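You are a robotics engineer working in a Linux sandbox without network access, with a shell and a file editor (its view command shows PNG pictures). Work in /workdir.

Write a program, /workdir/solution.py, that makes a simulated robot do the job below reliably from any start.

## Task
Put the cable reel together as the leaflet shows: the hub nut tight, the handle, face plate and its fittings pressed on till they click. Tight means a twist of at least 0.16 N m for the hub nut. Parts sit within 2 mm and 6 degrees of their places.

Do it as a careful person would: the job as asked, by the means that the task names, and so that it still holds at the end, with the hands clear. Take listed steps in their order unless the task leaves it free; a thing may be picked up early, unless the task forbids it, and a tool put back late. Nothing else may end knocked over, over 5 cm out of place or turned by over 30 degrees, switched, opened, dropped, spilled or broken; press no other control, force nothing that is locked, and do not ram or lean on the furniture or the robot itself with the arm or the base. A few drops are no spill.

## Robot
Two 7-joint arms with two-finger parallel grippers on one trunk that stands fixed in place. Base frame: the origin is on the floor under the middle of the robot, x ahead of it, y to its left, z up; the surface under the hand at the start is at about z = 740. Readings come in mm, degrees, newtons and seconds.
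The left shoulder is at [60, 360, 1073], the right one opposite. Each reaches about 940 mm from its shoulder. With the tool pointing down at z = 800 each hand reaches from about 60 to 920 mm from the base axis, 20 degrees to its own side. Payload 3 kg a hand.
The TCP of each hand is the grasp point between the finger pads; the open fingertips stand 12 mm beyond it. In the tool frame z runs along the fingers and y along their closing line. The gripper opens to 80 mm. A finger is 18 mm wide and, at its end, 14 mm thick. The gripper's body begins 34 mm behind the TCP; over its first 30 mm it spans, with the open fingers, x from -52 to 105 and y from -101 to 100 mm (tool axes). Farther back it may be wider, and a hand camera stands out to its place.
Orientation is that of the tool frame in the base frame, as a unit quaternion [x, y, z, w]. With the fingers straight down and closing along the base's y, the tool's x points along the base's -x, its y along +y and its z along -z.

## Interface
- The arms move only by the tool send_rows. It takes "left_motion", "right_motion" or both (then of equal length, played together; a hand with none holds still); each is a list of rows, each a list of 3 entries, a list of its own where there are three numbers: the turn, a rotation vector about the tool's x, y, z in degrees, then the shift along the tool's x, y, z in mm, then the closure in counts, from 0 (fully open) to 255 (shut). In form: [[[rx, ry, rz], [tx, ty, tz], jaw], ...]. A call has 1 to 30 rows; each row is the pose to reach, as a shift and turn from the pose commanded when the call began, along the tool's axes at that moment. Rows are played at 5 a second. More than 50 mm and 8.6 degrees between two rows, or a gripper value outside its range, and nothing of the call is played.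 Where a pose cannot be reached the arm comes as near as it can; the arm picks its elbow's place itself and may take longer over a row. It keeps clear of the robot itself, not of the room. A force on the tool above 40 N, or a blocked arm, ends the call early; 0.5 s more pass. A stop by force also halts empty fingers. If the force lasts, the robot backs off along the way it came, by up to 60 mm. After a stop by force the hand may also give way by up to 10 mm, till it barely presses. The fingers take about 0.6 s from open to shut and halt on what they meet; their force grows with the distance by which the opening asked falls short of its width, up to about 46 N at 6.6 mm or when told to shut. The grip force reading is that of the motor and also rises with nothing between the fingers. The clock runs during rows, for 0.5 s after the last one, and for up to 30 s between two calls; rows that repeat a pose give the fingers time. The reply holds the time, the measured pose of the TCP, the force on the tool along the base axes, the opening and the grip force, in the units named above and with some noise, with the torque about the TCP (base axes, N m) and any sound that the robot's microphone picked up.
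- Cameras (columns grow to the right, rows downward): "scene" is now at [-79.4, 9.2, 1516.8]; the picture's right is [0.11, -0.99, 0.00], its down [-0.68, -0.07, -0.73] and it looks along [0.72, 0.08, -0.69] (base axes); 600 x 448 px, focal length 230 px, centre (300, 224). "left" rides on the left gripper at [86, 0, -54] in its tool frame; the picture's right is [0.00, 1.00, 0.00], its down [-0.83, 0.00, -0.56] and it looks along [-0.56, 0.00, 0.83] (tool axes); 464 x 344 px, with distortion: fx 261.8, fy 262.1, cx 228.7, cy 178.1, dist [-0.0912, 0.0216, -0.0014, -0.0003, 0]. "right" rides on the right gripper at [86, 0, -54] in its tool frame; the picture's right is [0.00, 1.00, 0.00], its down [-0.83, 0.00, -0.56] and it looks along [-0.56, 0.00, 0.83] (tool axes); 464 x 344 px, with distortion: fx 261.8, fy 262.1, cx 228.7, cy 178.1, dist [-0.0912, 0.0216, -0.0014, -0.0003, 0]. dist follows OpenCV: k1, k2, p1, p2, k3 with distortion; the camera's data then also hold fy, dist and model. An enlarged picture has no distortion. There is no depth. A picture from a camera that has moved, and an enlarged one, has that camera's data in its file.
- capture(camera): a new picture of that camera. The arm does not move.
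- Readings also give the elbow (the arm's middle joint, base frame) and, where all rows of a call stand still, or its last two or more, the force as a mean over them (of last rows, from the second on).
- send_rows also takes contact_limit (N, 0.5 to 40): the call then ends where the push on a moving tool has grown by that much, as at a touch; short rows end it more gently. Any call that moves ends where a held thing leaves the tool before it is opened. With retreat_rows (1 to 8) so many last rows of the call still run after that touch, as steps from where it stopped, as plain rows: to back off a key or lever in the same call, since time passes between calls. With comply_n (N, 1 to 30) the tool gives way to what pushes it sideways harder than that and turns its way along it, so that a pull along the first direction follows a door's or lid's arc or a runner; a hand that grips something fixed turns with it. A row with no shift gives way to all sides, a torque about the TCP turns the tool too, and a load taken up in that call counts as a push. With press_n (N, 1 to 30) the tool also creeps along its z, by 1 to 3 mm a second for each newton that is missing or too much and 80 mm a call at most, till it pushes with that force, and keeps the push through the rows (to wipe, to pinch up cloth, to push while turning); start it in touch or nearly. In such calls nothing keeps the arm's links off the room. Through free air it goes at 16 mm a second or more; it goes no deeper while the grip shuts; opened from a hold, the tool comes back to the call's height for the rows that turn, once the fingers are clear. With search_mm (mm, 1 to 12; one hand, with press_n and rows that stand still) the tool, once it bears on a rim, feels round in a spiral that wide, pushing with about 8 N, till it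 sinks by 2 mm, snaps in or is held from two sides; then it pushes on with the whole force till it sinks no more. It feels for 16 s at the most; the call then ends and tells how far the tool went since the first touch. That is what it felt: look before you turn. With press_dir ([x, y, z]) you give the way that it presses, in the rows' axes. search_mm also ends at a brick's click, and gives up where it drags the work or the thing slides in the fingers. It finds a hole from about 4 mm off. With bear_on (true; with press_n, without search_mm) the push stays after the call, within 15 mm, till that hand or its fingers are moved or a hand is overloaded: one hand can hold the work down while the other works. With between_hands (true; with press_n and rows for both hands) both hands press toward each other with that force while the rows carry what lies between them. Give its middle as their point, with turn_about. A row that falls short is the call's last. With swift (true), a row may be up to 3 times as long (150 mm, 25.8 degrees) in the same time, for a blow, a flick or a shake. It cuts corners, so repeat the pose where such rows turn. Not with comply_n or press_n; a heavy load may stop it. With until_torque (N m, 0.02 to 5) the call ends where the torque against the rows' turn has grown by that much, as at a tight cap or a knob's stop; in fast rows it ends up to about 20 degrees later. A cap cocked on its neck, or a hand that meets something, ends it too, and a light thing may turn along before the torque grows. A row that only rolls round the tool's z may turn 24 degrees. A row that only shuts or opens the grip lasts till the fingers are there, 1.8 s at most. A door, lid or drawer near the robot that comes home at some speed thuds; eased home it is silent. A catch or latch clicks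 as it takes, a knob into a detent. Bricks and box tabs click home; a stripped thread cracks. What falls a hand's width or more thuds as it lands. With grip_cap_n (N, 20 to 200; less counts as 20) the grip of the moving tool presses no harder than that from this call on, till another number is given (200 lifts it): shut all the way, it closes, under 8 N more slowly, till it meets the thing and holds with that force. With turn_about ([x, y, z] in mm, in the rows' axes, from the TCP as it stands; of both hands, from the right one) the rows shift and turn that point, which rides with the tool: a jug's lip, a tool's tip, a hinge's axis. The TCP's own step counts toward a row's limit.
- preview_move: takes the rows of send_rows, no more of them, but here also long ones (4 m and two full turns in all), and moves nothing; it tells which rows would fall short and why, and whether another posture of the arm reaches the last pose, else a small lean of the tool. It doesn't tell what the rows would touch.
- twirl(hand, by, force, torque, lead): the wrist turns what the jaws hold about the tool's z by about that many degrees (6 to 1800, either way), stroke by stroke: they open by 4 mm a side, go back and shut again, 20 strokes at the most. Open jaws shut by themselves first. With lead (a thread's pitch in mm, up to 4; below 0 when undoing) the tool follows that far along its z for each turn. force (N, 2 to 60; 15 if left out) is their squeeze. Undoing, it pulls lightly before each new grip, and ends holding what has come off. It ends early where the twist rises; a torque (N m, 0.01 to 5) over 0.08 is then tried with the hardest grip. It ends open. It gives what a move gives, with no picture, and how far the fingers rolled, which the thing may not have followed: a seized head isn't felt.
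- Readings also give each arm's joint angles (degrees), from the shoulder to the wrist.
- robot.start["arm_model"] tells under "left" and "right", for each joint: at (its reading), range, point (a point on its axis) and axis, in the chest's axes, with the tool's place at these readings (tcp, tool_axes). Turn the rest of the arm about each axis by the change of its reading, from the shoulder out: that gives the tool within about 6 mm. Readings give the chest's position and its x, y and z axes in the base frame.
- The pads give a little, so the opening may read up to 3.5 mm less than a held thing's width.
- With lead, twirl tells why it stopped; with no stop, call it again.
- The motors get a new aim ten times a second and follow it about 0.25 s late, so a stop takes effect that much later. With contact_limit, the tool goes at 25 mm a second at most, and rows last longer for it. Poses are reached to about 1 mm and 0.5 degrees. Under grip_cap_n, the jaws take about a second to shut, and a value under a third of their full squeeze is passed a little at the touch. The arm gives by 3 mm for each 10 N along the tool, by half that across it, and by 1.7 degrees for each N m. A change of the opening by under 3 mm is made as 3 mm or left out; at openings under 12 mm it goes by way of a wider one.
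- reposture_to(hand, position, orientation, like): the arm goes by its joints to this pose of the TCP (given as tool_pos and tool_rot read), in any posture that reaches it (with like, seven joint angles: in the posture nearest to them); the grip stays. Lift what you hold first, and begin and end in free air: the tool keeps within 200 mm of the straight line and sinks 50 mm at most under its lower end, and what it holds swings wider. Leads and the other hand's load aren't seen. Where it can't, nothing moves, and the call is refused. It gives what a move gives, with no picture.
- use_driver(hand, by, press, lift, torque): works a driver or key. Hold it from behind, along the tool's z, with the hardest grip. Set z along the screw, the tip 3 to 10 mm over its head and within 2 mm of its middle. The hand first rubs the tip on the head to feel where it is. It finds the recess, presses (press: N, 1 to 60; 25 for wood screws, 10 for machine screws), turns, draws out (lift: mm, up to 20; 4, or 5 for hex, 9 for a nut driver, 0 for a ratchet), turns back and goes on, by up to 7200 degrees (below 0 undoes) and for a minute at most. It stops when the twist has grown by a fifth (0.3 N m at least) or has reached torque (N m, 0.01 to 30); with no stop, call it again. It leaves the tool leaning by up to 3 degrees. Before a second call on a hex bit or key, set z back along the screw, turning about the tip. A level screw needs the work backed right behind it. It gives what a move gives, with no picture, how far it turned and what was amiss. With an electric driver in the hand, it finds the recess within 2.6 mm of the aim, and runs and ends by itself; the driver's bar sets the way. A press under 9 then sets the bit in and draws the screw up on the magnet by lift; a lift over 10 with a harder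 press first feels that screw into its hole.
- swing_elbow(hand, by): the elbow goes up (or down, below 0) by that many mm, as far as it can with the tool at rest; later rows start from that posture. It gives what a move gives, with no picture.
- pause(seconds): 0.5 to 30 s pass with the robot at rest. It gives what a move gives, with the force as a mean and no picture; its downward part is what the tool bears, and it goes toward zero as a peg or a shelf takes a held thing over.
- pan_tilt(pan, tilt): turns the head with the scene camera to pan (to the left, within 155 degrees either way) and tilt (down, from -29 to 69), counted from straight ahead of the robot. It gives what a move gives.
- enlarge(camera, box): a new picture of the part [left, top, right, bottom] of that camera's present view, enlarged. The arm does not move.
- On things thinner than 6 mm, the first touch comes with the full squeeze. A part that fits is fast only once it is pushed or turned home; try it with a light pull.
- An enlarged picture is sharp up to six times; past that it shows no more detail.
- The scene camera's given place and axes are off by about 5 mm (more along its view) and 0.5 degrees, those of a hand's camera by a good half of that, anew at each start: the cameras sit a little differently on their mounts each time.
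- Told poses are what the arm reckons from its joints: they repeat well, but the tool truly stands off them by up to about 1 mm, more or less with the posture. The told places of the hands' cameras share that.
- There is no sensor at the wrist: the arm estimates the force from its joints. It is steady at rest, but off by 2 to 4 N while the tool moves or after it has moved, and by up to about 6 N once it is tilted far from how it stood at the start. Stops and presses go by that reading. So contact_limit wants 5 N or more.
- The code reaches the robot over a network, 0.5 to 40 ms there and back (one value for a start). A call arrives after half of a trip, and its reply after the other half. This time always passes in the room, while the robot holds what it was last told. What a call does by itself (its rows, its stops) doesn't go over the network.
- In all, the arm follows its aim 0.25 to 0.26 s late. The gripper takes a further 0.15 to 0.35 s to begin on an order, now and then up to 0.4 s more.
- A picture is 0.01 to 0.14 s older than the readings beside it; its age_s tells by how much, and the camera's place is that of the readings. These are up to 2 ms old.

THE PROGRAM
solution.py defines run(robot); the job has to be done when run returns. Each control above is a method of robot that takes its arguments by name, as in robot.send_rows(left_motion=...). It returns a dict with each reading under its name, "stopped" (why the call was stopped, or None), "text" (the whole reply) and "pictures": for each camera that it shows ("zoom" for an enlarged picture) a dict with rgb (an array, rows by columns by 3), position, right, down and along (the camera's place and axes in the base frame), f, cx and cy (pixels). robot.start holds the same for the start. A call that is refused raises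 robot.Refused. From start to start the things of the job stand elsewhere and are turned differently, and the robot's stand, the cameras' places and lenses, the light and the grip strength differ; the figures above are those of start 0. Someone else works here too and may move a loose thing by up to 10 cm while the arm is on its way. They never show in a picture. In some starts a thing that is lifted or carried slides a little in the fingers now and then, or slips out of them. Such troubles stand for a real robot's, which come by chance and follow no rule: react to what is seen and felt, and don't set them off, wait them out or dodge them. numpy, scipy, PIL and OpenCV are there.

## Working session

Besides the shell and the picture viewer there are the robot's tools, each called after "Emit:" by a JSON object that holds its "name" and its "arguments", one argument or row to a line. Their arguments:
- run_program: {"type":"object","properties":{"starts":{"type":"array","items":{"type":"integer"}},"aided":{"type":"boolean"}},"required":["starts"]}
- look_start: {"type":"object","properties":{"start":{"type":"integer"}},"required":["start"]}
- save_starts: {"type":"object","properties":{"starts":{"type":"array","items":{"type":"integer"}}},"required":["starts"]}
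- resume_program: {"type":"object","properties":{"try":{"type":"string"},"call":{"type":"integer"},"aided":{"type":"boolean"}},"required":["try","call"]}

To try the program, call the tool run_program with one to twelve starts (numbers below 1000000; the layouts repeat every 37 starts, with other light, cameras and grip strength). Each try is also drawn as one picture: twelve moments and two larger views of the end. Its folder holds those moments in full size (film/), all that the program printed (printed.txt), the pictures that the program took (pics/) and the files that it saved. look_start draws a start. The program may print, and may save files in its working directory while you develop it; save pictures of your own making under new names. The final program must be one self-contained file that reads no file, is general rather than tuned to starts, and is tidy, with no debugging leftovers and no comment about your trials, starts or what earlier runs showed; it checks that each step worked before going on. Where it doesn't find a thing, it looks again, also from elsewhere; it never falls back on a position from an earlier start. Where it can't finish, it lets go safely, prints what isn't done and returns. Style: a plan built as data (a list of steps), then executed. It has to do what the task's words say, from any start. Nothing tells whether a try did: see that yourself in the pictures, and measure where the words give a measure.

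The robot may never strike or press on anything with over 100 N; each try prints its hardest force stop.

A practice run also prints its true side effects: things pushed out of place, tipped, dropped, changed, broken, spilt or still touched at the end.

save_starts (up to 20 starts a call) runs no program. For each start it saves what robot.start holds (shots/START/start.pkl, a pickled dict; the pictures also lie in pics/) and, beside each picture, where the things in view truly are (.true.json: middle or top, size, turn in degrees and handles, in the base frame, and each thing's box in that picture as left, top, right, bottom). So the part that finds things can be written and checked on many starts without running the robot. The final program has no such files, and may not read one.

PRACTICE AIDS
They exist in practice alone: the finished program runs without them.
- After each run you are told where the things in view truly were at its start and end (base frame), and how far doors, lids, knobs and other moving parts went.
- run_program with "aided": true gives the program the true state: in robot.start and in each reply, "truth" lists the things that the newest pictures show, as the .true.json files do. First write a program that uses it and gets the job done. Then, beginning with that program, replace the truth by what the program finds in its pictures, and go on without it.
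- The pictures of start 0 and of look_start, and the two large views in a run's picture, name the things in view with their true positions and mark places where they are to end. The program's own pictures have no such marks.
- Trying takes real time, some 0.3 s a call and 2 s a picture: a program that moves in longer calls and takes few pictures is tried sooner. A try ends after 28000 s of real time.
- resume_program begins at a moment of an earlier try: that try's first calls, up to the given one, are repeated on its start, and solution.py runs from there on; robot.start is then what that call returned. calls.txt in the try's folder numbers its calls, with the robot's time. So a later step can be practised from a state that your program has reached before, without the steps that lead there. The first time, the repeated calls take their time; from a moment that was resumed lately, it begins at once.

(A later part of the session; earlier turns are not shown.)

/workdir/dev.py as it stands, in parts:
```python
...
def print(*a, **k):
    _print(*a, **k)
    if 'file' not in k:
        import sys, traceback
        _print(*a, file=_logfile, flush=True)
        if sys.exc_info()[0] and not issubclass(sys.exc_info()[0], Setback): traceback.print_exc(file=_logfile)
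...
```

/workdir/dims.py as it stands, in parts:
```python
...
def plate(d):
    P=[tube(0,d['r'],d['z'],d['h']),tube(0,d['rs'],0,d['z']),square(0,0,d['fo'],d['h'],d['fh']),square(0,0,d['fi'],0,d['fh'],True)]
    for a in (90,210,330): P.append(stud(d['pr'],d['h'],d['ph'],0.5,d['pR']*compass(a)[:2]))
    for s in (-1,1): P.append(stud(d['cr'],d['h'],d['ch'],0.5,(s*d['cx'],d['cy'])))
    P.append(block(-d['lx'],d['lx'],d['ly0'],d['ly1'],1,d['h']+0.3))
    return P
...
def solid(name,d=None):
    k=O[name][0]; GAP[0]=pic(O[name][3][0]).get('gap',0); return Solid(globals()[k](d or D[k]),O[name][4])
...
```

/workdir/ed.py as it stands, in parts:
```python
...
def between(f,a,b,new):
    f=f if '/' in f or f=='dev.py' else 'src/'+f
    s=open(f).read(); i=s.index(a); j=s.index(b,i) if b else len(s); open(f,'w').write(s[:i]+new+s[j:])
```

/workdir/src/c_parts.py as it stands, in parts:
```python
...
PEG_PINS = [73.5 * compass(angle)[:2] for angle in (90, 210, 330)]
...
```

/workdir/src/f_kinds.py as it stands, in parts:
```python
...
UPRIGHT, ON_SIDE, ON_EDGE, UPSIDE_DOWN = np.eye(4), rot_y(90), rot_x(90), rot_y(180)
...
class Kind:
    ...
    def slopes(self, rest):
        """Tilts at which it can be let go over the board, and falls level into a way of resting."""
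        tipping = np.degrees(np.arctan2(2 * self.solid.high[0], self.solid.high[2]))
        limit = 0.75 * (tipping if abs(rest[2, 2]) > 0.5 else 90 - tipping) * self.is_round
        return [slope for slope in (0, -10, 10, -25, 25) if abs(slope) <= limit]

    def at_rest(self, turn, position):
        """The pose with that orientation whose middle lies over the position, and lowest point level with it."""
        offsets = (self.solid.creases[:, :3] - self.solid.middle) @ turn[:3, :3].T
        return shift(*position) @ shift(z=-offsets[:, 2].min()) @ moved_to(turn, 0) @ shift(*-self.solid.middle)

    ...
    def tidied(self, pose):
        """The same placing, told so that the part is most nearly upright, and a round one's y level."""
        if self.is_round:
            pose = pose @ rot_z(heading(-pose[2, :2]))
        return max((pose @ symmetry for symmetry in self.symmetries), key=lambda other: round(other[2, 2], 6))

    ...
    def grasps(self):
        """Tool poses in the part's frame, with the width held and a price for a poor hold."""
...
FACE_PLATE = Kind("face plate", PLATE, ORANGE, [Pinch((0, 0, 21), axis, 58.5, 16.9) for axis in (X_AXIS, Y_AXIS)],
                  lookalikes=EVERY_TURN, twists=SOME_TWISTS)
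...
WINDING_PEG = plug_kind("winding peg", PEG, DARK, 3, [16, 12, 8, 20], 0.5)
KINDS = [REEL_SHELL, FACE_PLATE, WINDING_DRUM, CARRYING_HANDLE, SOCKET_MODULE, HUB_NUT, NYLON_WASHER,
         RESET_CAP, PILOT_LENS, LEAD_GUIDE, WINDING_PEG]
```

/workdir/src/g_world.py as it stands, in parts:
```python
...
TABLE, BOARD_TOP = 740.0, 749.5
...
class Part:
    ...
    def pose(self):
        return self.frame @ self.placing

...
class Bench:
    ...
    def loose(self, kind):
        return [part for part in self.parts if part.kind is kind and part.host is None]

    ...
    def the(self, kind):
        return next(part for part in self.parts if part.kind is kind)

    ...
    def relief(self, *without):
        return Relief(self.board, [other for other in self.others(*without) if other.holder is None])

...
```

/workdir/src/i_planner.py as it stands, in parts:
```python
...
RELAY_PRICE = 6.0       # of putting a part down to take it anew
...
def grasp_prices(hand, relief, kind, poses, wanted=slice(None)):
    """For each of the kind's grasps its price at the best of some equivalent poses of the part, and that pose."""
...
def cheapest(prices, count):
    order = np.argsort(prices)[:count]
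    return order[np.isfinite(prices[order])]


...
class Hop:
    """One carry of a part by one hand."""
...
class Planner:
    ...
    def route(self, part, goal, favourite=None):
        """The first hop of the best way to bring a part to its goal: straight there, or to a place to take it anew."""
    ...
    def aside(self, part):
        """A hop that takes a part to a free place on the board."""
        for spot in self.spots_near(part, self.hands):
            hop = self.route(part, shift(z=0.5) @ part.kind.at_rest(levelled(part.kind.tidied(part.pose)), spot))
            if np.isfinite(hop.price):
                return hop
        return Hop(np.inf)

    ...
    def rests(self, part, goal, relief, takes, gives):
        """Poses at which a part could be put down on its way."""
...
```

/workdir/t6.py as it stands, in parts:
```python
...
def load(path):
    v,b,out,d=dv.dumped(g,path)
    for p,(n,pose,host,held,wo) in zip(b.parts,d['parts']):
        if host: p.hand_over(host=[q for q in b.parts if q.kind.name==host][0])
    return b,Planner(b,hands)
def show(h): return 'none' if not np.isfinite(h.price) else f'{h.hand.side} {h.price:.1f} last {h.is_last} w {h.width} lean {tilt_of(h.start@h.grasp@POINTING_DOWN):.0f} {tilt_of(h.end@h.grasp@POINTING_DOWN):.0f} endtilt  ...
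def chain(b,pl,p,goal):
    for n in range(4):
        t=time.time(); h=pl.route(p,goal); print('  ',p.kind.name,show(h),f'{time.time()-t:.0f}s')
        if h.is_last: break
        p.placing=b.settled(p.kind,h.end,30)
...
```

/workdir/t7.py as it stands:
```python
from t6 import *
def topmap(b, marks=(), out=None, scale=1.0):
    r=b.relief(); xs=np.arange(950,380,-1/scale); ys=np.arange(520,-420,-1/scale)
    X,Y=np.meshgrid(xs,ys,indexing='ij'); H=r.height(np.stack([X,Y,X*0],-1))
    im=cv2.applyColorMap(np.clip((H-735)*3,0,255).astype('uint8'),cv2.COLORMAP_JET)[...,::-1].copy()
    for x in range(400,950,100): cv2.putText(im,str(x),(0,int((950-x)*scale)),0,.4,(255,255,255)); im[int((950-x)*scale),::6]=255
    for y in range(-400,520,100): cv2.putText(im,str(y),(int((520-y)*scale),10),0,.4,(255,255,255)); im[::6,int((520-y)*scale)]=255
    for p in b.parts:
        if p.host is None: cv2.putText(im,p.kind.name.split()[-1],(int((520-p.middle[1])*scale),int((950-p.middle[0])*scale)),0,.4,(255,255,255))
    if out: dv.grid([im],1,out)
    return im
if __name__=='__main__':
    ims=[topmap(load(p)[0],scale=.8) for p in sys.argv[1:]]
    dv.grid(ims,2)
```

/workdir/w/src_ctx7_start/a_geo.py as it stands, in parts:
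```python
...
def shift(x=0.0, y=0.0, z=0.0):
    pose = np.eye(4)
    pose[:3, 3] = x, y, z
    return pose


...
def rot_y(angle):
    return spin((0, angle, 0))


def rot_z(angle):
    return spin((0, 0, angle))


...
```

```bash
cd /workdir; tail -60 runs/030_start81/dev.log | cut -c1-220; ls runs/030_start81 | tail -20
```

```text
[2259 t3297]   grip 12.9 [-0.4 -1.4  0.1]
[2263 t3301]   see winding peg held 0.68/103 [-0.1  0.1 -0.1] [ 0.1  0.1 -0.2] v326
[2264 t3303]   release winding peg [605.4  -8.4 756.7] [-1.  -1.7 -1.6]
[2266 t3306]  take winding peg left price 81.0 last False width 14.0 lean 0 0 [605.4  -8.4 756.5] [616.1 -14.6 757. ]
[2269 t3309]   see winding peg  0.89/175 [-0.2  0.2 -0.5] [ 0.   0.  -0.1] v327
[2272 t3315]   grip 12.9 [0.2 0.3 0.1]
[2276 t3318]   see winding peg held 0.62/104 [ 0.4 -0.1  0.3] [ 0.1  0.1 -0.3] v328
[2277 t3320]   release winding peg [606.4  -8.7 757.3] [-0.3 -1.2  0.5]
[2279 t3323]  take winding peg left price 81.0 last False width 14.0 lean 0 0 [606.4  -8.7 756.5] [616.1 -14.6 757. ]
[2282 t3327]   see winding peg  0.89/175 [-0.   0.3 -0.3] [ 0.  0. -0.] v329
[2285 t3332]   grip 12.6 [-1.4 -0.8 -0.6]
[2289 t3336]   see winding peg held 0.68/104 [ 0.2 -0.1  0.1] [0.1 0.2 0. ] v330
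[2290 t3338]   release winding peg [606.   -8.4 756.8] [-1.5 -0.2 -1.8]
[2292 t3340]  take winding peg left price 81.0 last False width 14.0 lean 0 0 [605.9  -8.4 756.5] [616.1 -14.6 757. ]
[2295 t3344]   see winding peg  0.89/175 [-0.3 -0.1 -0.3] [0. 0. 0.] v331
[2300 t3351]   grip 12.9 [-1.1 -1.1 -0.8]
[2304 t3355]   see winding peg held 0.70/104 [ 0.2 -0.2  0. ] [0.1 0.1 0.7] v332
[2305 t3356]   release winding peg [606.   -9.2 757.2] [-0.7 -0.9 -0.5]
[2307 t3360]  take winding peg left price 81.0 last False width 14.0 lean 0 0 [606.   -9.2 756.5] [616.1 -14.6 757. ]
[2310 t3363]   see winding peg  0.88/175 [-0.2 -0.3 -0.3] [ 0.   0.  -0.1] v333
[2313 t3368]   grip 12.6 [-0.4 -2.9 -0.8]
[2317 t3372]   see winding peg held 0.70/104 [ 0.3 -0.1 -0.1] [0.1 0.1 0. ] v334
[2318 t3374]   release winding peg [606.   -8.5 757.1] [-0.4 -1.3 -0.6]
[2320 t3377]  take winding peg left price 81.0 last False width 14.0 lean 0 0 [605.9  -8.5 756.5] [616.1 -14.6 757. ]
[2323 t3381]   see winding peg  0.87/175 [-0.3  0.1 -0.4] [ 0.  0. -0.] v335
[2326 t3386]   grip 12.9 [ 0.5 -1.8  0.4]
[2330 t3389]   see winding peg held 0.66/104 [ 0.3 -0.2  0.1] [ 0.1  0.1 -0.2] v336
[2331 t3392]   release winding peg [606.   -8.7 756.4] [-1.6 -0.9 -0.9]
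[2333 t3394]  take winding peg left price 81.0 last False width 14.0 lean 0 0 [606.1  -8.7 756.5] [616.1 -14.6 757. ]
[2336 t3398]   see winding peg  0.88/175 [-0.1  0.2 -0.2] [ 0.   0.  -0.2] v337
[2339 t3403]   grip 12.6 [-1.6 -1.1 -1. ]
[2343 t3407]   see winding peg held 0.72/104 [ 0.3 -0.1  0.4] [ 0.1  0.1 -0.3] v338
[2344 t3409]   release winding peg [606.   -8.7 756.7] [-0.9 -1.8 -0.2]
[2346 t3412]  take winding peg left price 81.0 last False width 14.0 lean 0 0 [606.1  -8.6 756.5] [616.1 -14.6 757. ]
[2349 t3415]   see winding peg  0.89/175 [-0.1 -0.2 -0.3] [0.  0.  0.1] v339
[2352 t3420]   grip 12.6 [-1.  -2.3  0.1]
[2356 t3424]   see winding peg held 0.69/104 [-0.   0.   0.1] [ 0.1  0.1 -0. ] v340
[2357 t3426]   release winding peg [605.3  -8.4 756.7] [ 0.1 -2.5 -1. ]
[2359 t3429]  take winding peg left price 81.0 last False width 14.0 lean 0 0 [605.3  -8.4 756.5] [616.1 -14.6 757. ]
[2362 t3433]   see winding peg  0.88/176 [-0.2  0.1 -0.4] [ 0.  0. -0.] v341
[2365 t3438]   grip 12.6 [-0.7 -1.4 -0.2]
[2369 t3441]   see winding peg held 0.68/104 [ 0.4 -0.2 -0. ] [0.  0.1 0. ] v342
[2370 t3443]   release winding peg [606.3  -8.7 756.4] [ 0.3 -0.6 -0.1]
[2372 t3446]  take winding peg left price 81.0 last False width 14.0 lean 0 0 [606.3  -8.6 756.5] [616.1 -14.6 757. ]
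[2375 t3450]   see winding peg  0.88/176 [-0.1  0.2 -0.4] [ 0.  0. -0.] v343
[2378 t3455]   grip 12.9 [-1.3 -2.6 -1.5]
[2382 t3459]   see winding peg held 0.66/104 [ 0.  -0.   0.2] [0.1 0.1 0. ] v344
[2383 t3461]   release winding peg [606.3  -8.4 756.5] [-0.3 -0.7 -0.3]
[2385 t3464]  take winding peg left price 81.0 last False width 14.0 lean 0 0 [606.3  -8.4 756.5] [616.1 -14.6 757. ]
[2388 t3468]   see winding peg  0.86/175 [-0.1  0.7 -0.4] [ 0.  0. -0.] v345
[2391 t3473]   grip 12.6 [-1.2 -0.5  0.4]
[2395 t3476]   see winding peg held 0.66/104 [ 0.2 -0.1 -0.1] [ 0.   0.1 -0. ] v346
[2396 t3478]   release winding peg [605.4  -9.1 756.8] [-0.2 -0.5 -0.2]
[2398 t3481]  take winding peg left price 81.0 last False width 14.0 lean 0 0 [605.4  -9.1 756.5] [616.1 -14.6 757. ]
[2401 t3485]   see winding peg  0.88/176 [-0.3  0.2 -0.3] [ 0.  0. -0.] v347
[2404 t3490]   grip 12.9 [-1.6  0.7  0.4]
[2408 t3493]   see winding peg held 0.67/103 [ 0.3 -0.2 -0. ] [ 0.1  0.2 -0.1] v348
[2409 t3496]   release winding peg [606.1  -8.9 756.7] [-0.9 -1.5 -0.3]
fit the winding peg: the winding peg can't be got into a good hold
Not done: fit the winding peg; turn the face plate's label toward the handle; make sure that all clips hold
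v329_winding_peg.jpg
v330_winding_peg.jpg
v331_winding_peg.jpg
v332_winding_peg.jpg
v333_winding_peg.jpg
v334_winding_peg.jpg
v335_winding_peg.jpg
v336_winding_peg.jpg
v337_winding_peg.jpg
v338_winding_peg.jpg
v339_winding_peg.jpg
v340_winding_peg.jpg
v341_winding_peg.jpg
v342_winding_peg.jpg
v343_winding_peg.jpg
v344_winding_peg.jpg
v345_winding_peg.jpg
v346_winding_peg.jpg
v347_winding_peg.jpg
v348_winding_peg.jpg
```

```bash
cd /workdir; grep -n -v "see \|grip\|release" runs/030_start81/dev.log | cut -c1-200 | sed -n 20,60p; ls runs/030_start81/*.pkl | tail -8; cat dev.py | head -120
```

```text
20:[38 t73]   inspected winding peg True [ 511.6 -194.8  750.8] [ 513.4 -195.2  747. ] tilt 90
21:[38 t73]  take winding peg right price 87.6 last False width 24.0 lean 20 5 [ 513.4 -195.2  747. ] [631.8  11.1 757. ]
26:[54 t99] STEP bring the shell within reach cpu 41
28:[58 t104]  better [785.6  86.3] ('reel shell', 'left', np.float64(0.0), array([725.6,  86.3]), 60)
32:[75 t136] STEP fit the carrying handle cpu 46
33:[75 t136]  take carrying handle left price 0.5 last True width 15.7 lean 0 0 [619.8 421.7 758. ] [790.8 188.8 766.3]
38:[94 t161]     send_rows l {'contact_limit': 6} stopped in row 3 (left hand): TOUCH  [799.4 203.9 796.5] F [-0.8 -0.1 -3.2] Mz 0.0 gap 16.3
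39:[95 t163]     send_rows l {'press_n': 10}   [800.  203.4 783.2] F [-5.2  0.   7.4] Mz -0.14 gap 16.3
40:[97 t166]     send_rows l {'contact_limit': 6} stopped in row 4 (left hand): TOUCH  [799.2 203.2 784.3] F [-1.8  0.3  2.2] Mz -0.01 gap 16.3
41:[98 t183]     send_rows l {'press_n': 10, 'search_mm': 3}   [797.7 203.  783.2] F [ 2.4 -2.2  5.1] Mz 0.16 gap 16.3
42:[100 t186]     send_rows l {'contact_limit': 6} stopped in row 4 (left hand): TOUCH  [797.6 203.  784.6] F [ 0.2 -1.4  2.5] Mz 0.01 gap 16.3
45:[112 t198]     send_rows l {'contact_limit': 6} stopped in row 6 (left hand): TOUCH  [796.1 202.2 784.7] F [-1.3 -0.8 -1.5] Mz 0.03 gap 16.3
48:[120 t211]     send_rows l {'contact_limit': 6} stopped in row 6 (left hand): TOUCH  [781.5 173.2 797.6] F [-1.  -1.9 -1.8] Mz -0.03 gap 76.2
49:[121 t212]     send_rows l {'press_n': 18}   [781.7 173.6 797.1] F [-1.1 -1.6 16.9] Mz -0.09 gap 76.2
50:[122 t214]     send_rows l {'press_n': 30}  ['heard: snap'] [781.2 173.3 796.5] F [-3.1 -2.  31.3] Mz -0.02 gap 76.2
51:[124 t218] STEP fit the lead guide cpu 48
52:[124 t218]  take lead guide left price 0.6 last True width 17 lean 10 10 [584.9 295.4 770.8] [651.3 120.9 759.8]
59:[151 t255] STEP fit the nylon washer cpu 49
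60:[151 t255]  take nylon washer left price 0.5 last True width 36 lean 0 0 [574.4 143.7 753.5] [731.4  77.6 765.8]
65:[172 t283]     send_rows l {'contact_limit': 6} stopped in row 7 (left hand): TOUCH  [730.7  78.8 793.8] F [-1.3 -1.6 -1.8] Mz 0.0 gap 34.7
66:[173 t284]     send_rows l {'press_n': 10}   [730.9  78.9 775.5] F [-0.2 -0.4  0. ] Mz 0.06 gap 34.7
69:[179 t292] STEP fit the winding drum cpu 51
70:[179 t292]  take winding drum left price 0.0 last True width 4 lean 0 0 [826.3 321.6 767.9] [730.9  78.4 767.2]
77:[206 t328] STEP fit the nylon washer cpu 52
78:[213 t338]   search nylon washer things 0s 0.65 [524.1 357.8 752.8] tilt 0 head 2 yaw 6 ['v030', 'v031']
79:[213 t338]   inspected nylon washer True [521.9 357.4 753.5] [524.2 357.8 753.5] tilt 0
80:[213 t338]  take nylon washer left price 0.6 last True width 36 lean 10 10 [524.2 357.8 753.5] [731.   78.1 775.9]
85:[231 t367]     send_rows l {'contact_limit': 6} stopped in row 8 (left hand): TOUCH  [731.6  77.6 790.7] F [-0.7 -1.2  0.2] Mz 0.05 gap 34.3
88:[236 t372] STEP fit the hub nut cpu 54
89:[236 t372]  take hub nut left price 0.4 last True width 31.2 lean 0 0 [527.5  50.5 756.8] [731.5  78.6 790.9]
94:[254 t397]     send_rows l {'contact_limit': 6} stopped in row 4 (left hand): TOUCH  [731.   78.4 810.2] F [-0.3 -1.9 -2. ] Mz -0.01 gap 30.9
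95:[255 t399]     send_rows l {'press_n': 10}   [730.3  78.5 807.3] F [-1.6 -0.6  5. ] Mz -0.02 gap 30.9
98:[261 t406] STEP tighten the hub nut cpu 56
100:[268 t438]     twirl l {'by': 360}   [731.4  77.8 799.6] F [-0.5 -1.1 -1.4] Mz 0.0 gap 48.3
101:[271 t468]     twirl l {'by': 360}   [730.5  77.9 799.3] F [-0.7 -2.1 -1.7] Mz -0.06 gap 47.9
102:[276 t500]     twirl l {'by': 360}   [729.8  77.1 799.8] F [ 0.6 -3.2 -2.9] Mz -0.1 gap 47.9
103:[280 t530]     twirl l {'by': 360}   [729.3  77.5 799.6] F [-0.3 -0.5 -1.1] Mz 0.03 gap 47.9
104:[285 t562]     twirl l {'by': 360}   [728.6  77.  799.5] F [ 1.2 -2.7 -1.2] Mz 0.05 gap 47.9
105:[288 t600]     twirl l {'by': 360} the twist at the wrist rose to the torque asked for  [728.6  76.7 799.9] F [-0.2 -0.3 -0.2] Mz 0.01 gap 47.9
107:[295 t611]     send_rows l {'press_n': 15}   [731.5  77.8 799.5] F [-9.3  0.9 17.4] Mz 0.22 gap 29.9
108:[300 t616]     send_rows l {'press_n': 15}   [732.   77.8 799.3] F [-4.4 -1.5 13.6] Mz 0.31 gap 29.9
runs/030_start81/d2362_view.pkl
runs/030_start81/d2369_view.pkl
runs/030_start81/d2375_view.pkl
runs/030_start81/d2382_view.pkl
runs/030_start81/d2388_view.pkl
runs/030_start81/d2395_view.pkl
runs/030_start81/d2401_view.pkl
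runs/030_start81/d2408_view.pkl


# ---- development logging (never part of the final program)
np.set_printoptions(suppress=True, linewidth=200, precision=1)
import time as _time, pickle as _pickle, os as _os
from PIL import Image as _Image
_S = dict(n=0, calls=0, link=None)
_logfile = open('dev.log', 'w')
def _log(*a): _print(f"[{_S['calls']} t{_S['link'].readings['t']:.0f}]" if _S['link'] else '', *a, file=_logfile, flush=True)
_print = print
def print(*a, **k):
    _print(*a, **k)
    if 'file' not in k:
        import sys, traceback
        _print(*a, file=_logfile, flush=True)
        if sys.exc_info()[0] and not issubclass(sys.exc_info()[0], Setback): traceback.print_exc(file=_logfile)
def _draw(view, solid, pose, name):
    im = (255 * (np.clip(view.rgb, 0, 255) / 255.) ** 0.6).astype('uint8')
    for so, po in (solid if isinstance(solid, list) else [(solid, pose)]):
        pts, px, n = view.outline(so, po)
        if len(px):
            o, s = view.edges_near(px, n, 3); hit = (s * np.exp(-0.5 * (o / 1.5) ** 2)).max(1)
            for p, h in zip(px, hit): cv2.circle(im, (int(p[0] * 16), int(p[1] * 16)), 10, (0, 255, 0) if h > 0.4 else (255, 0, 255), -1, cv2.LINE_AA, 4)
    _S['n'] += 1; _Image.fromarray(im).save(f"v{_S['n']:03d}_{name.replace(' ', '_')}.jpg", quality=88); return f"v{_S['n']:03d}"
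def _wrap(owner, name):
    def deco(f):
        old = getattr(owner, name) if owner else globals()[name]
        new = lambda *a, **k: f(old, *a, **k)
        setattr(owner, name, new) if owner else globals().__setitem__(name, new)
    return deco
_calls = None
@_wrap(Link, 'call')
def _(old, self, name, **k):
    global _calls
    _S['link'] = self; r = old(self, name, **k); _S['calls'] += 1
    _calls = _calls or open('calls.log', 'w')
    side = k.get('hand') or ('left' if 'left_motion' in k else 'right' if 'right_motion' in k else _S.get('side', 'left')); _S['side'] = side
    opts = {a: b for a, b in k.items() if a in ('press_n', 'search_mm', 'contact_limit', 'by')}
    heard = [l for l in r['text'].splitlines() if l.startswith('heard')]
    stop = (r.get('stopped') or '').replace('the force on the tool changed by as much as was asked', 'TOUCH').split('; the commanded')[0]
    if 't' in r:
        line = ' '.join(map(str, (name, side[0], opts or '', stop[:170], heard or '', np.array(r[f'{side}_tool_pos']), 'F', np.array(r[f'{side}_force']), 'Mz', r[f'{side}_moment'][2], 'gap', r[f'{side}_finger_gap'])))
        print(_S['calls'], r['t'], line, 'elbow', np.array(r[f'{side}_elbow']), 'q', np.round(r[f'{side}_joint angles']).astype(int), len(k.get(f'{side}_motion', [])), file=_calls, flush=True)
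        if stop or heard or k.get('press_n', 0) > 5 or name == 'twirl': _log('   ', line)
    return r
def _dump(eyes, hand, view, tag, without=()):
    b = eyes.bench
    parts = [(p.kind.name, p.pose, p.host and p.host.kind.name, p.holder is not None, p in without) for p in b.parts]
    _pickle.dump(dict(png=cv2.imencode('.png', np.clip(view.rgb + 0.5, 0, 255).astype('uint8'))[1], f=view.f, cx=view.centre[0] + .5, cy=view.centre[1] + .5, pose=view.pose, tint=view.tint, tool=hand.pose, gap=hand.gap, side=hand.side, board=b.board, parts=parts),
                 open(f"d{_S['calls']:04d}_{tag}.pkl", 'wb'))
@_wrap(Eyes, 'view')
def _(old, self, hand, points, pad, part):
    v = old(self, hand, points, pad, part); _dump(self, hand, v, 'view', [part] + self.bench.riders(part)); return v
@_wrap(Eyes, 'panorama')
def _(old, self, hand, station):
    v = old(self, hand, station); _dump(self, hand, v, 'pano'); return v
@_wrap(Eyes, 'inspect')
def _(old, self, part):
    before = part.middle; r = old(self, part); _log('  inspected', part.kind.name, r, before, part.middle, f'tilt {tilt_of(part.kind.tidied(part.pose)):.0f}'); return r
@_wrap(Eyes, 'refit')
def _(old, self, part, view, slack, reach, *a):
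    before = part.pose; r = old(self, part, view, slack, reach, *a); m = part.kind.solid.middle
    _log('  see', part.kind.name, 'held' if part.holder else '', f'{r.score:.2f}/{r.points}', place(r.pose, m) - place(before, m), turn_between(before, r.pose), _draw(view, self.bench.shape(part), r.pose, part.kind.name)); return r
@_wrap(None, 'search')
def _(old, kind, scans, bench, relief, spots, lie, views=None):
    t = _time.process_time(); r = old(kind, scans, bench, relief, spots, lie, views)
    _log('  search', kind.name, 'anyhow' if lie is ANYHOW else 'things' if lie is ON_THINGS else '', f'{_time.process_time() - t:.0f}s', f'{r.score:.2f}', place(r.pose, kind.solid.middle), f'tilt {tilt_of(kind.tidied(r.pose)):.0f} head {heading(r.pose[:3,2]):.0f} yaw {heading(r.pose[:3,0]):.0f}', [_draw(v, kind.solid, r.pose, 'inspect') for v in views or []]); return r
@_wrap(Eyes, 'take_stock')
def _(old, self, views, kinds, *a):
    r = old(self, views, kinds, *a)
    for v in views[-2:]: b = v.blockers; v.blockers = b[:1]; _draw(v, [(BOARD, self.bench.board)] + self.bench.blockers(), None, 'stock'); v.blockers = b
    return r
@_wrap(Eyes, 'calibrate')
def _(old, self, hand):
    old(self, hand); c = inverse(CAMERA_MOUNT) @ hand.mount; _log('  mount', hand.side, c[:3, 3], turn_between(np.eye(4), c))
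@_wrap(Fitter, 'take')
def _(old, self, part, hop):
    _log(' take', part.kind.name, hop.hand.side, f'price {hop.price:.1f} last {hop.is_last} width {hop.width} lean', *(f'{tilt_of(p @ hop.grasp @ POINTING_DOWN):.0f}' for p in (hop.start, hop.end)), part.middle, hop.end[:3, 3]); return old(self, part, hop)
@_wrap(Mover, 'grip')
def _(old, self, hand, part, width):
    old(self, hand, part, width); _log('  grip', hand.gap, hand.force)
@_wrap(Mover, 'release')
def _(old, self, hand, part, host=None):
    _log('  release', part.kind.name, (inverse(host.pose) @ part.pose)[:3, 3] if host else part.middle, hand.force); old(self, hand, part, host)
@_wrap(Planner, 'better_place')
def _(old, self, shell, work):
    r = old(self, shell, work); _log(' better', shell.pose[:2, 3], r and (r[0].kind.name, r[1].hand.side, round(r[1].price, 1), r[1].end[:2, 3], round(heading((r[1].end @ inverse(r[1].start))[:3, 0])))); return r
@_wrap(None, 'carry_out')
def _(old, step, fitter, setbacks):
    _S['link'] = fitter.link; _log('STEP', step.title, f'cpu {_time.process_time():.0f}'); return old(step, fitter, setbacks)
```

```bash
cd /workdir; grep -n "STEP\|take \|better\|: " runs/030_start81/dev.log | grep -v send_rows | cut -c1-200 | sed -n 22,52p; ls runs/030_start81/d06*.pkl runs/030_start81/d07*.pkl | head -30; python t7.py runs/030_start81/d2401_view.pkl
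```

```text
103:[280 t530]     twirl l {'by': 360}   [729.3  77.5 799.6] F [-0.3 -0.5 -1.1] Mz 0.03 gap 47.9
104:[285 t562]     twirl l {'by': 360}   [728.6  77.  799.5] F [ 1.2 -2.7 -1.2] Mz 0.05 gap 47.9
105:[288 t600]     twirl l {'by': 360} the twist at the wrist rose to the torque asked for  [728.6  76.7 799.9] F [-0.2 -0.3 -0.2] Mz 0.01 gap 47.9
117:[342 t663] STEP bring the shell within reach cpu 59
119:[345 t666]  better [728.1  77.6] ('reel shell', 'left', np.float64(0.0), array([608.1, 197.6]), 45)
123:[361 t694] STEP fit the face plate cpu 64
124:[361 t694]  take face plate right price 2.3 last True width 58.5 lean 10 10 [ 759.9 -179.5  761.3] [613.5 196.8 797.2]
134:[389 t744] STEP fit the socket module cpu 70
135:[389 t744]  take socket module left price 1.5 last True width 58.9 lean 0 0 [581.  -75.2 761.4] [613.7 197.1 806.7]
145:[418 t790] STEP fit the reset cap cpu 72
146:[418 t790]  take reset cap left price 0.8 last True width 16.0 lean 10 10 [ 613.7 -179.5  755. ] [666.6 185.9 814.9]
159:[454 t846] STEP fit the pilot lens cpu 75
160:[454 t846]  take pilot lens right price 1.6 last True width 16.0 lean 0 0 [ 635.4 -215.4  755. ] [570.8 161.6 813.9]
169:[482 t887] STEP fit the winding peg cpu 77
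172:[489 t900]  take winding peg right price 9.9 last False width 14.0 lean 30 50 [ 587.8 -234.3  755.5] [656.9 -80.3 751.4]
177:[505 t927]  take winding peg right price 0.1 last True width 14.0 lean 0 0 [656.1 -78.6 761.5] [634.3 126.5 814.1]
186:[530 t965] STEP fit the winding peg cpu 87
189:[537 t977]  take winding peg right price 9.3 last False width 14.0 lean 50 30 [ 590.8 -305.6  755.9] [556.3  -0.6 751.5]
193:fit the winding peg: the winding peg slipped out of the fingers
198:[573 t1033]  take winding peg right price 9.3 last False width 14.0 lean 50 30 [ 593.8 -230.9  756.5] [556.3  -0.6 751.5]
203:[590 t1065]  take winding peg left price 1.5 last True width 14.0 lean 0 0 [555.6   1.1 761.5] [664.  250.2 813.8]
212:[620 t1112] STEP fit the winding peg cpu 100
213:[620 t1112]  take winding peg left price 81.1 last False width 14.0 lean 10 10 [626.5  21.8 756.5] [616.1 -14.6 757. ]
218:[634 t1133]  take winding peg left price 81.0 last False width 14.0 lean 0 0 [605.9  -8.7 756.5] [616.1 -14.6 757. ]
223:[649 t1152]  take winding peg left price 81.0 last False width 14.0 lean 0 0 [605.7  -9.  756.5] [616.1 -14.6 757. ]
228:[663 t1170]  take winding peg left price 81.0 last False width 14.0 lean 0 0 [605.6  -8.4 756.5] [616.1 -14.6 757. ]
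233:[676 t1187]  take winding peg left price 81.0 last False width 14.0 lean 0 0 [605.6  -8.8 756.5] [616.1 -14.6 757. ]
238:[690 t1205]  take winding peg left price 81.0 last False width 14.0 lean 0 0 [606.   -8.8 756.5] [616.1 -14.6 757. ]
243:[704 t1224]  take winding peg left price 81.0 last False width 14.0 lean 0 0 [605.8  -8.4 756.5] [616.1 -14.6 757. ]
248:[717 t1241]  take winding peg left price 81.0 last False width 14.0 lean 0 0 [605.8  -8.8 756.5] [616.1 -14.6 757. ]
253:[730 t1258]  take winding peg left price 81.0 last False width 14.0 lean 0 0 [605.6  -8.2 756.5] [616.1 -14.6 757. ]
runs/030_start81/d0606_view.pkl
runs/030_start81/d0608_view.pkl
runs/030_start81/d0620_view.pkl
runs/030_start81/d0624_view.pkl
runs/030_start81/d0631_view.pkl
runs/030_start81/d0637_view.pkl
runs/030_start81/d0646_view.pkl
runs/030_start81/d0652_view.pkl
runs/030_start81/d0660_view.pkl
runs/030_start81/d0666_view.pkl
runs/030_start81/d0673_view.pkl
runs/030_start81/d0679_view.pkl
runs/030_start81/d0687_view.pkl
runs/030_start81/d0693_view.pkl
runs/030_start81/d0701_view.pkl
runs/030_start81/d0707_view.pkl
runs/030_start81/d0714_view.pkl
runs/030_start81/d0720_view.pkl
runs/030_start81/d0727_view.pkl
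runs/030_start81/d0733_view.pkl
runs/030_start81/d0742_view.pkl
runs/030_start81/d0748_view.pkl
runs/030_start81/d0755_view.pkl
runs/030_start81/d0761_view.pkl
runs/030_start81/d0768_view.pkl
runs/030_start81/d0774_view.pkl
runs/030_start81/d0783_view.pkl
runs/030_start81/d0789_view.pkl
runs/030_start81/d0797_view.pkl
```

View /workdir/w/m.png

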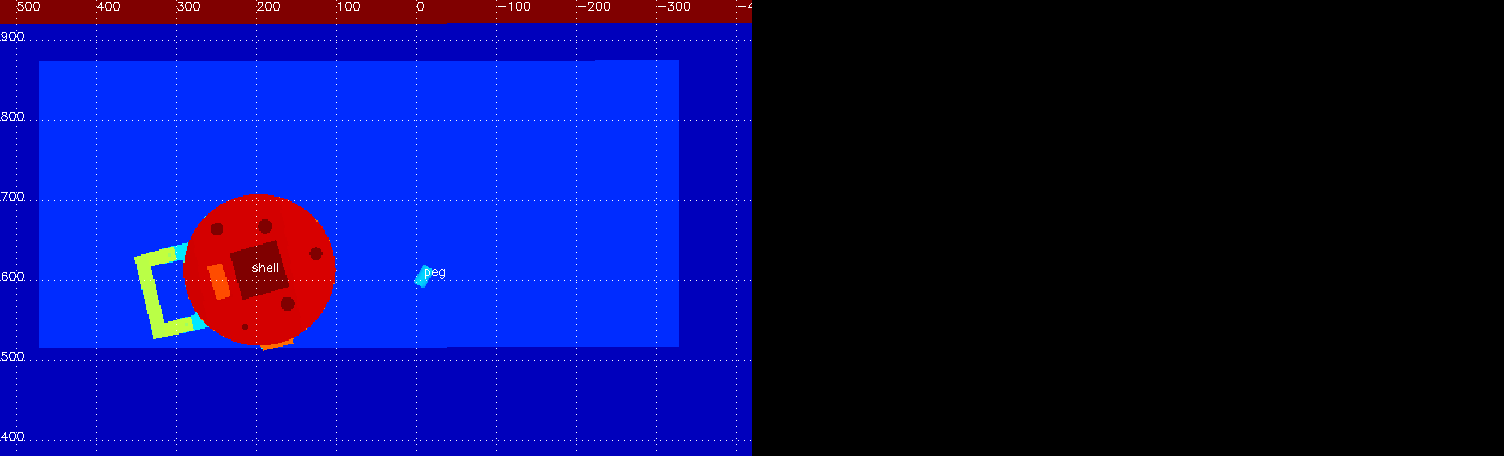

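```bash
cd /workdir; cp -r src w/src_ctx8_start; cat > t8.py <<'E'
from t6 import *
b,pl=load('runs/030_start81/d2401_view.pkl'); p=b.loose(WINDING_PEG)[0]; plate=b.the(FACE_PLATE)
print(p.pose, [len(k.grasps[0]) for k in KINDS], [k.name for k in KINDS])
goal=plate.pose@shift(*PEG_PINS[2],17); print(goal[:3,3])
kind=p.kind; grasps,widths,holds=kind.grasps; sym=np.array(kind.symmetries); rel=b.relief(p)
for h in hands:
    t=time.time(); tk,st=grasp_prices(h,rel,kind,kind.tidied(p.pose)@sym); print(h.side,time.time()-t,np.isfinite(tk).sum())
    for k in np.flatnonzero(np.isfinite(tk)):
        ax=grasps[k][2,2]
        if abs(ax)>0.6 and widths[k]==14: print('  ',f'{ax:.2f} cam {grasps[k][2,0]:.2f} {tk[k]:.1f}',end=';')
    print()
for yaw in range(0,360,30):
    p.placing=kind.at_rest(rot_z(yaw)@ON_SIDE,(606,-9,BOARD_TOP)); t=time.time(); h=pl.route(p,goal); print(yaw,show(h),f'{time.time()-t:.1f}s')
E
python t8.py
```

```text
[[ -0.   -0.5  -0.9 615.7]
 [  0.   -0.9   0.5 -15.1]
 [ -1.    0.    0.  756.5]
 [  0.    0.    0.    1. ]] [1257, 117, 58, 118, 132, 462, 132, 462, 462, 264, 858] ['reel shell', 'face plate', 'winding drum', 'carrying handle', 'socket module', 'hub nut', 'nylon washer', 'reset cap', 'pilot lens', 'lead guide', 'winding peg']
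[541.8 214.  813.6]
left 0.03181314468383789 186

right 0.03129220008850098 188
   0.64 cam 0.77 1.0;   0.64 cam 0.77 1.0;   0.64 cam 0.77 1.0;   0.77 cam 0.64 2.0;   0.77 cam 0.64 1.9;   0.77 cam 0.64 1.9;   0.64 cam 0.77 1.0;   0.64 cam 0.77 1.0;   0.64 cam 0.77 1.0;   0.77 cam 0.64 2.1;   0.77 cam 0.64 2.1;   0.77 cam 0.64 2.0;   0.64 cam 0.77 1.0;   0.64 cam 0.77 1.0;   0.64 cam 0.77 1.0;   0.77 cam 0.64 2.2;   0.77 cam 0.64 2.2;   0.77 cam 0.64 2.2;   0.64 cam 0.77 1.0;   0.64 cam 0.77 1.0;   0.64 cam 0.77 1.0;   0.77 cam 0.64 1.8;   0.77 cam 0.64 1.8;   0.77 cam 0.64 1.8;
0 right 11.1 last False w 14.0 lean 30 50 endtilt 10 [607.2 -20.  751.5] 1.4s
30 right 82.5 last False w 14.0 lean 0 0 endtilt 90 [595.4 -24.6 757. ] 1.2s
60 left 16.3 last False w 14.0 lean 20 60 endtilt 10 [573.8 -79.1 751.5] 1.2s
90 left 12.7 last False w 14.0 lean 40 40 endtilt 10 [645.8 -76.4 751.5] 1.3s
120 left 13.3 last False w 14.0 lean 30 50 endtilt 10 [604.7 -20.4 751.5] 1.1s
150 left 82.5 last False w 14.0 lean 0 0 endtilt 90 [616.1 -14.6 757. ] 1.1s
180 left 13.7 last False w 14.0 lean 30 50 endtilt 10 [604.7 -20.4 751.5] 1.3s
210 left 10.9 last False w 14.0 lean 50 30 endtilt 10 [645.8 -76.4 751.5] 1.2s
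240 left 10.7 last False w 14.0 lean 50 30 endtilt 10 [645.8 -66.4 751.5] 1.3s
270 right 10.8 last False w 14.0 lean 30 50 endtilt 10 [607.2 -20.  751.5] 1.2s
300 right 10.8 last False w 14.0 lean 50 30 endtilt 10 [605.8 -20.7 751.5] 1.2s
330 right 10.8 last False w 14.0 lean 30 50 endtilt 10 [607.2 -10.  751.5] 1.2s
```

```bash
cd /workdir; cat ed.py; cat > e1.py <<'E'
from ed import *
between('src/i_planner.py','    def route(self, part, goal, favourite=None):','    def aside(self, part):','''    def route(self, part, goal, favourite=None):
        """The first hop of the best way to bring a part to its goal: straight there, or to a place to take it anew."""
        kind, relief, symmetries = part.kind, self.bench.relief(part), np.array(part.kind.symmetries)
        grasps, widths, _ = kind.grasps
        takes, starts, gives, ends = {}, {}, {}, {}
        for hand in self.hands:
            takes[hand], starts[hand] = grasp_prices(hand, relief, kind, kind.tidied(part.pose) @ symmetries)
            gives[hand], ends[hand] = grasp_prices(hand, relief, kind, goal @ symmetries)
            takes[hand] += 1.5 * (hand is not favourite)
            gives[hand] += kind.fitting_prices
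        direct = {hand: prices.copy() for hand, prices in gives.items()}

        def best_hop():
            hand = min(self.hands, key=lambda one: np.min(takes[one] + gives[one]))
            k = np.argmin(takes[hand] + gives[hand])
            return Hop(takes[hand][k] + gives[hand][k], hand, grasps[k], widths[k], starts[hand][k], ends[hand][k],
                       is_last=gives[hand][k] == direct[hand][k])

        easiest_take, easiest_give = (min(prices.min() for prices in table.values()) for table in (takes, gives))
        if np.isfinite(easiest_take + easiest_give):
            for good_enough in (RELAY_PRICE + 1, 4 * RELAY_PRICE, np.inf):
                if best_hop().price >= easiest_take + good_enough:
                    self.add_relays(kind, relief, list(self.rests(part, goal, relief, takes, gives)), gives, ends)
        return best_hop()

    def add_relays(self, kind, relief, rests, gives, ends):
        """Lower the grasps' prices of being rid of a part, where one more halt on the board makes that easier."""
        symmetries, holds, middle = np.array(kind.symmetries), kind.grasps[2], kind.solid.middle
        onwards = np.min([[np.min(grasp_prices(hand, relief, kind, rest @ symmetries, np.isfinite(gives[hand]))[0] + gives[hand])
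                           for rest in rests] for hand in self.hands], 0)
        for k in cheapest(onwards, len(rests)):
            for hand, slope in itertools.product(self.hands, kind.slopes(rests[k])):
                tipped = symmetries @ shift(*middle) @ rot_y(slope) @ shift(*-middle)
                extra = holds + onwards[k] + RELAY_PRICE + 0.1 * abs(slope)
                prices, poses = grasp_prices(hand, relief, kind, shift(z=0.5 + 0.13 * abs(slope)) @ rests[k] @ tipped,
                                             extra < gives[hand])
                better = prices + extra < gives[hand]
                gives[hand][better], ends[hand][better] = (prices + extra)[better], poses[better]

''')
E
python e1.py; python build.py dev.py; cat > t8.py <<'E'
from t6 import *
b,pl=load('runs/030_start81/d2401_view.pkl'); p=b.loose(WINDING_PEG)[0]; plate=b.the(FACE_PLATE)
goal=plate.pose@shift(*PEG_PINS[2],17); kind=p.kind
for yaw in (0,30,60,150):
    p.placing=kind.at_rest(rot_z(yaw)@ON_SIDE,(606,-9,BOARD_TOP)); print(yaw); chain(b,pl,p,goal)
p.placing=kind.at_rest(UPSIDE_DOWN,(606,-9,BOARD_TOP)); chain(b,pl,p,goal)
E
python t8.py; python t6.py
```

```text
def sub(f,a,b,n=1):
    f=f if '/' in f or f=='dev.py' else 'src/'+f
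    s=open(f).read(); assert s.count(a)>=1,(f,a); assert n==0 or s.count(a)==n,(f,a,s.count(a)); open(f,'w').write(s.replace(a,b))
def between(f,a,b,new):
    f=f if '/' in f or f=='dev.py' else 'src/'+f
    s=open(f).read(); i=s.index(a); j=s.index(b,i) if b else len(s); open(f,'w').write(s[:i]+new+s[j:])
2511 lines
0
   winding peg right 11.1 last False w 14.0 lean 30 50 endtilt 10 [607.2 -20.  751.5] 6s
   winding peg right 1.5 last True w 14.0 lean 0 0 endtilt 0 [541.8 214.  813.6] 1s
30
   winding peg right 16.8 last False w 14.0 lean 0 0 endtilt 90 [645.8 -90.5 757. ] 15s
   winding peg left 10.7 last False w 14.0 lean 30 50 endtilt 10 [594.7 -20.4 751.5] 5s
   winding peg right 1.5 last True w 14.0 lean 0 0 endtilt 0 [541.8 214.  813.6] 1s
60
   winding peg left 16.3 last False w 14.0 lean 20 60 endtilt 10 [573.8 -79.1 751.5] 5s
   winding peg right 1.6 last True w 14.0 lean 0 0 endtilt 0 [541.8 214.  813.6] 1s
150
   winding peg left 16.8 last False w 14.0 lean 0 0 endtilt 90 [645.8 -80.5 757. ] 13s
   winding peg left 10.7 last False w 14.0 lean 30 50 endtilt 10 [584.7 -20.4 751.5] 5s
   winding peg right 1.5 last True w 14.0 lean 0 0 endtilt 0 [541.8 214.  813.6] 1s
   winding peg left 21.0 last False w 14.0 lean 50 30 endtilt 100 [645.8 -66.7 760.4] 14s
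   winding peg right 10.8 last False w 14.0 lean 30 50 endtilt 10 [ 665.9 -136.4  751.4] 5s
   winding peg right 1.5 last True w 14.0 lean 0 0 endtilt 0 [541.8 214.  813.6] 1s
('left 0.0 last True w 15.7 lean 0 0 endtilt 0 [637.8 119.  766.7]', 1.2628527974566175e-15) 0.703927755355835
   pilot lens left 17.9 last False w 16.0 lean 0 0 endtilt 90 [583.4 -75.2 758. ] 4s
   pilot lens right 11.8 last False w 16.0 lean 50 15 endtilt 25 [670.7 -92.6 753.7] 1s
   pilot lens right 1.5 last True w 16.0 lean 0 0 endtilt 0 [538.4 192.1 813.8] 0s
   pilot lens left 21.8 last False w 16.0 lean 30 35 endtilt 115 [565.  -78.  763.6] 4s
   pilot lens left 11.8 last False w 16.0 lean 50 15 endtilt 25 [668.4 -90.3 753.7] 1s
   pilot lens right 1.5 last True w 16.0 lean 0 0 endtilt 0 [538.4 192.1 813.8] 0s
nut
   hub nut left 20.4 last False w 31.2 lean 50 40 endtilt 90 [431.1 367.5 765.6] 6s
   hub nut left 11.3 last False w 31.2 lean 40 40 endtilt 10 [541.1 381.5 751.4] 2s
   hub nut left 2.1 last True w 31.2 lean 10 10 endtilt 0 [640.9  35.1 790.5] 0s
nut
   hub nut left 11.6 last False w 31.2 lean 50 30 endtilt 10 [491.1 321.5 751.4] 2s
   hub nut left 2.3 last True w 31.2 lean 10 10 endtilt 0 [640.9  35.1 790.5] 0s
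guide
   lead guide left 11.2 last False w 38 lean 50 40 endtilt 0 [ 440.6 -199.6  750. ] 1s
   lead guide left 1.5 last True w 17 lean 0 0 endtilt 0 [651.2 -54.4 759. ] 0s
guide
   lead guide left 13.5 last False w 17 lean 40 50 endtilt 0 [461.1 330.3 750. ] 1s
   lead guide right 3.5 last True w 17 lean 10 10 endtilt 0 [651.2 -54.4 759. ] 0s
```

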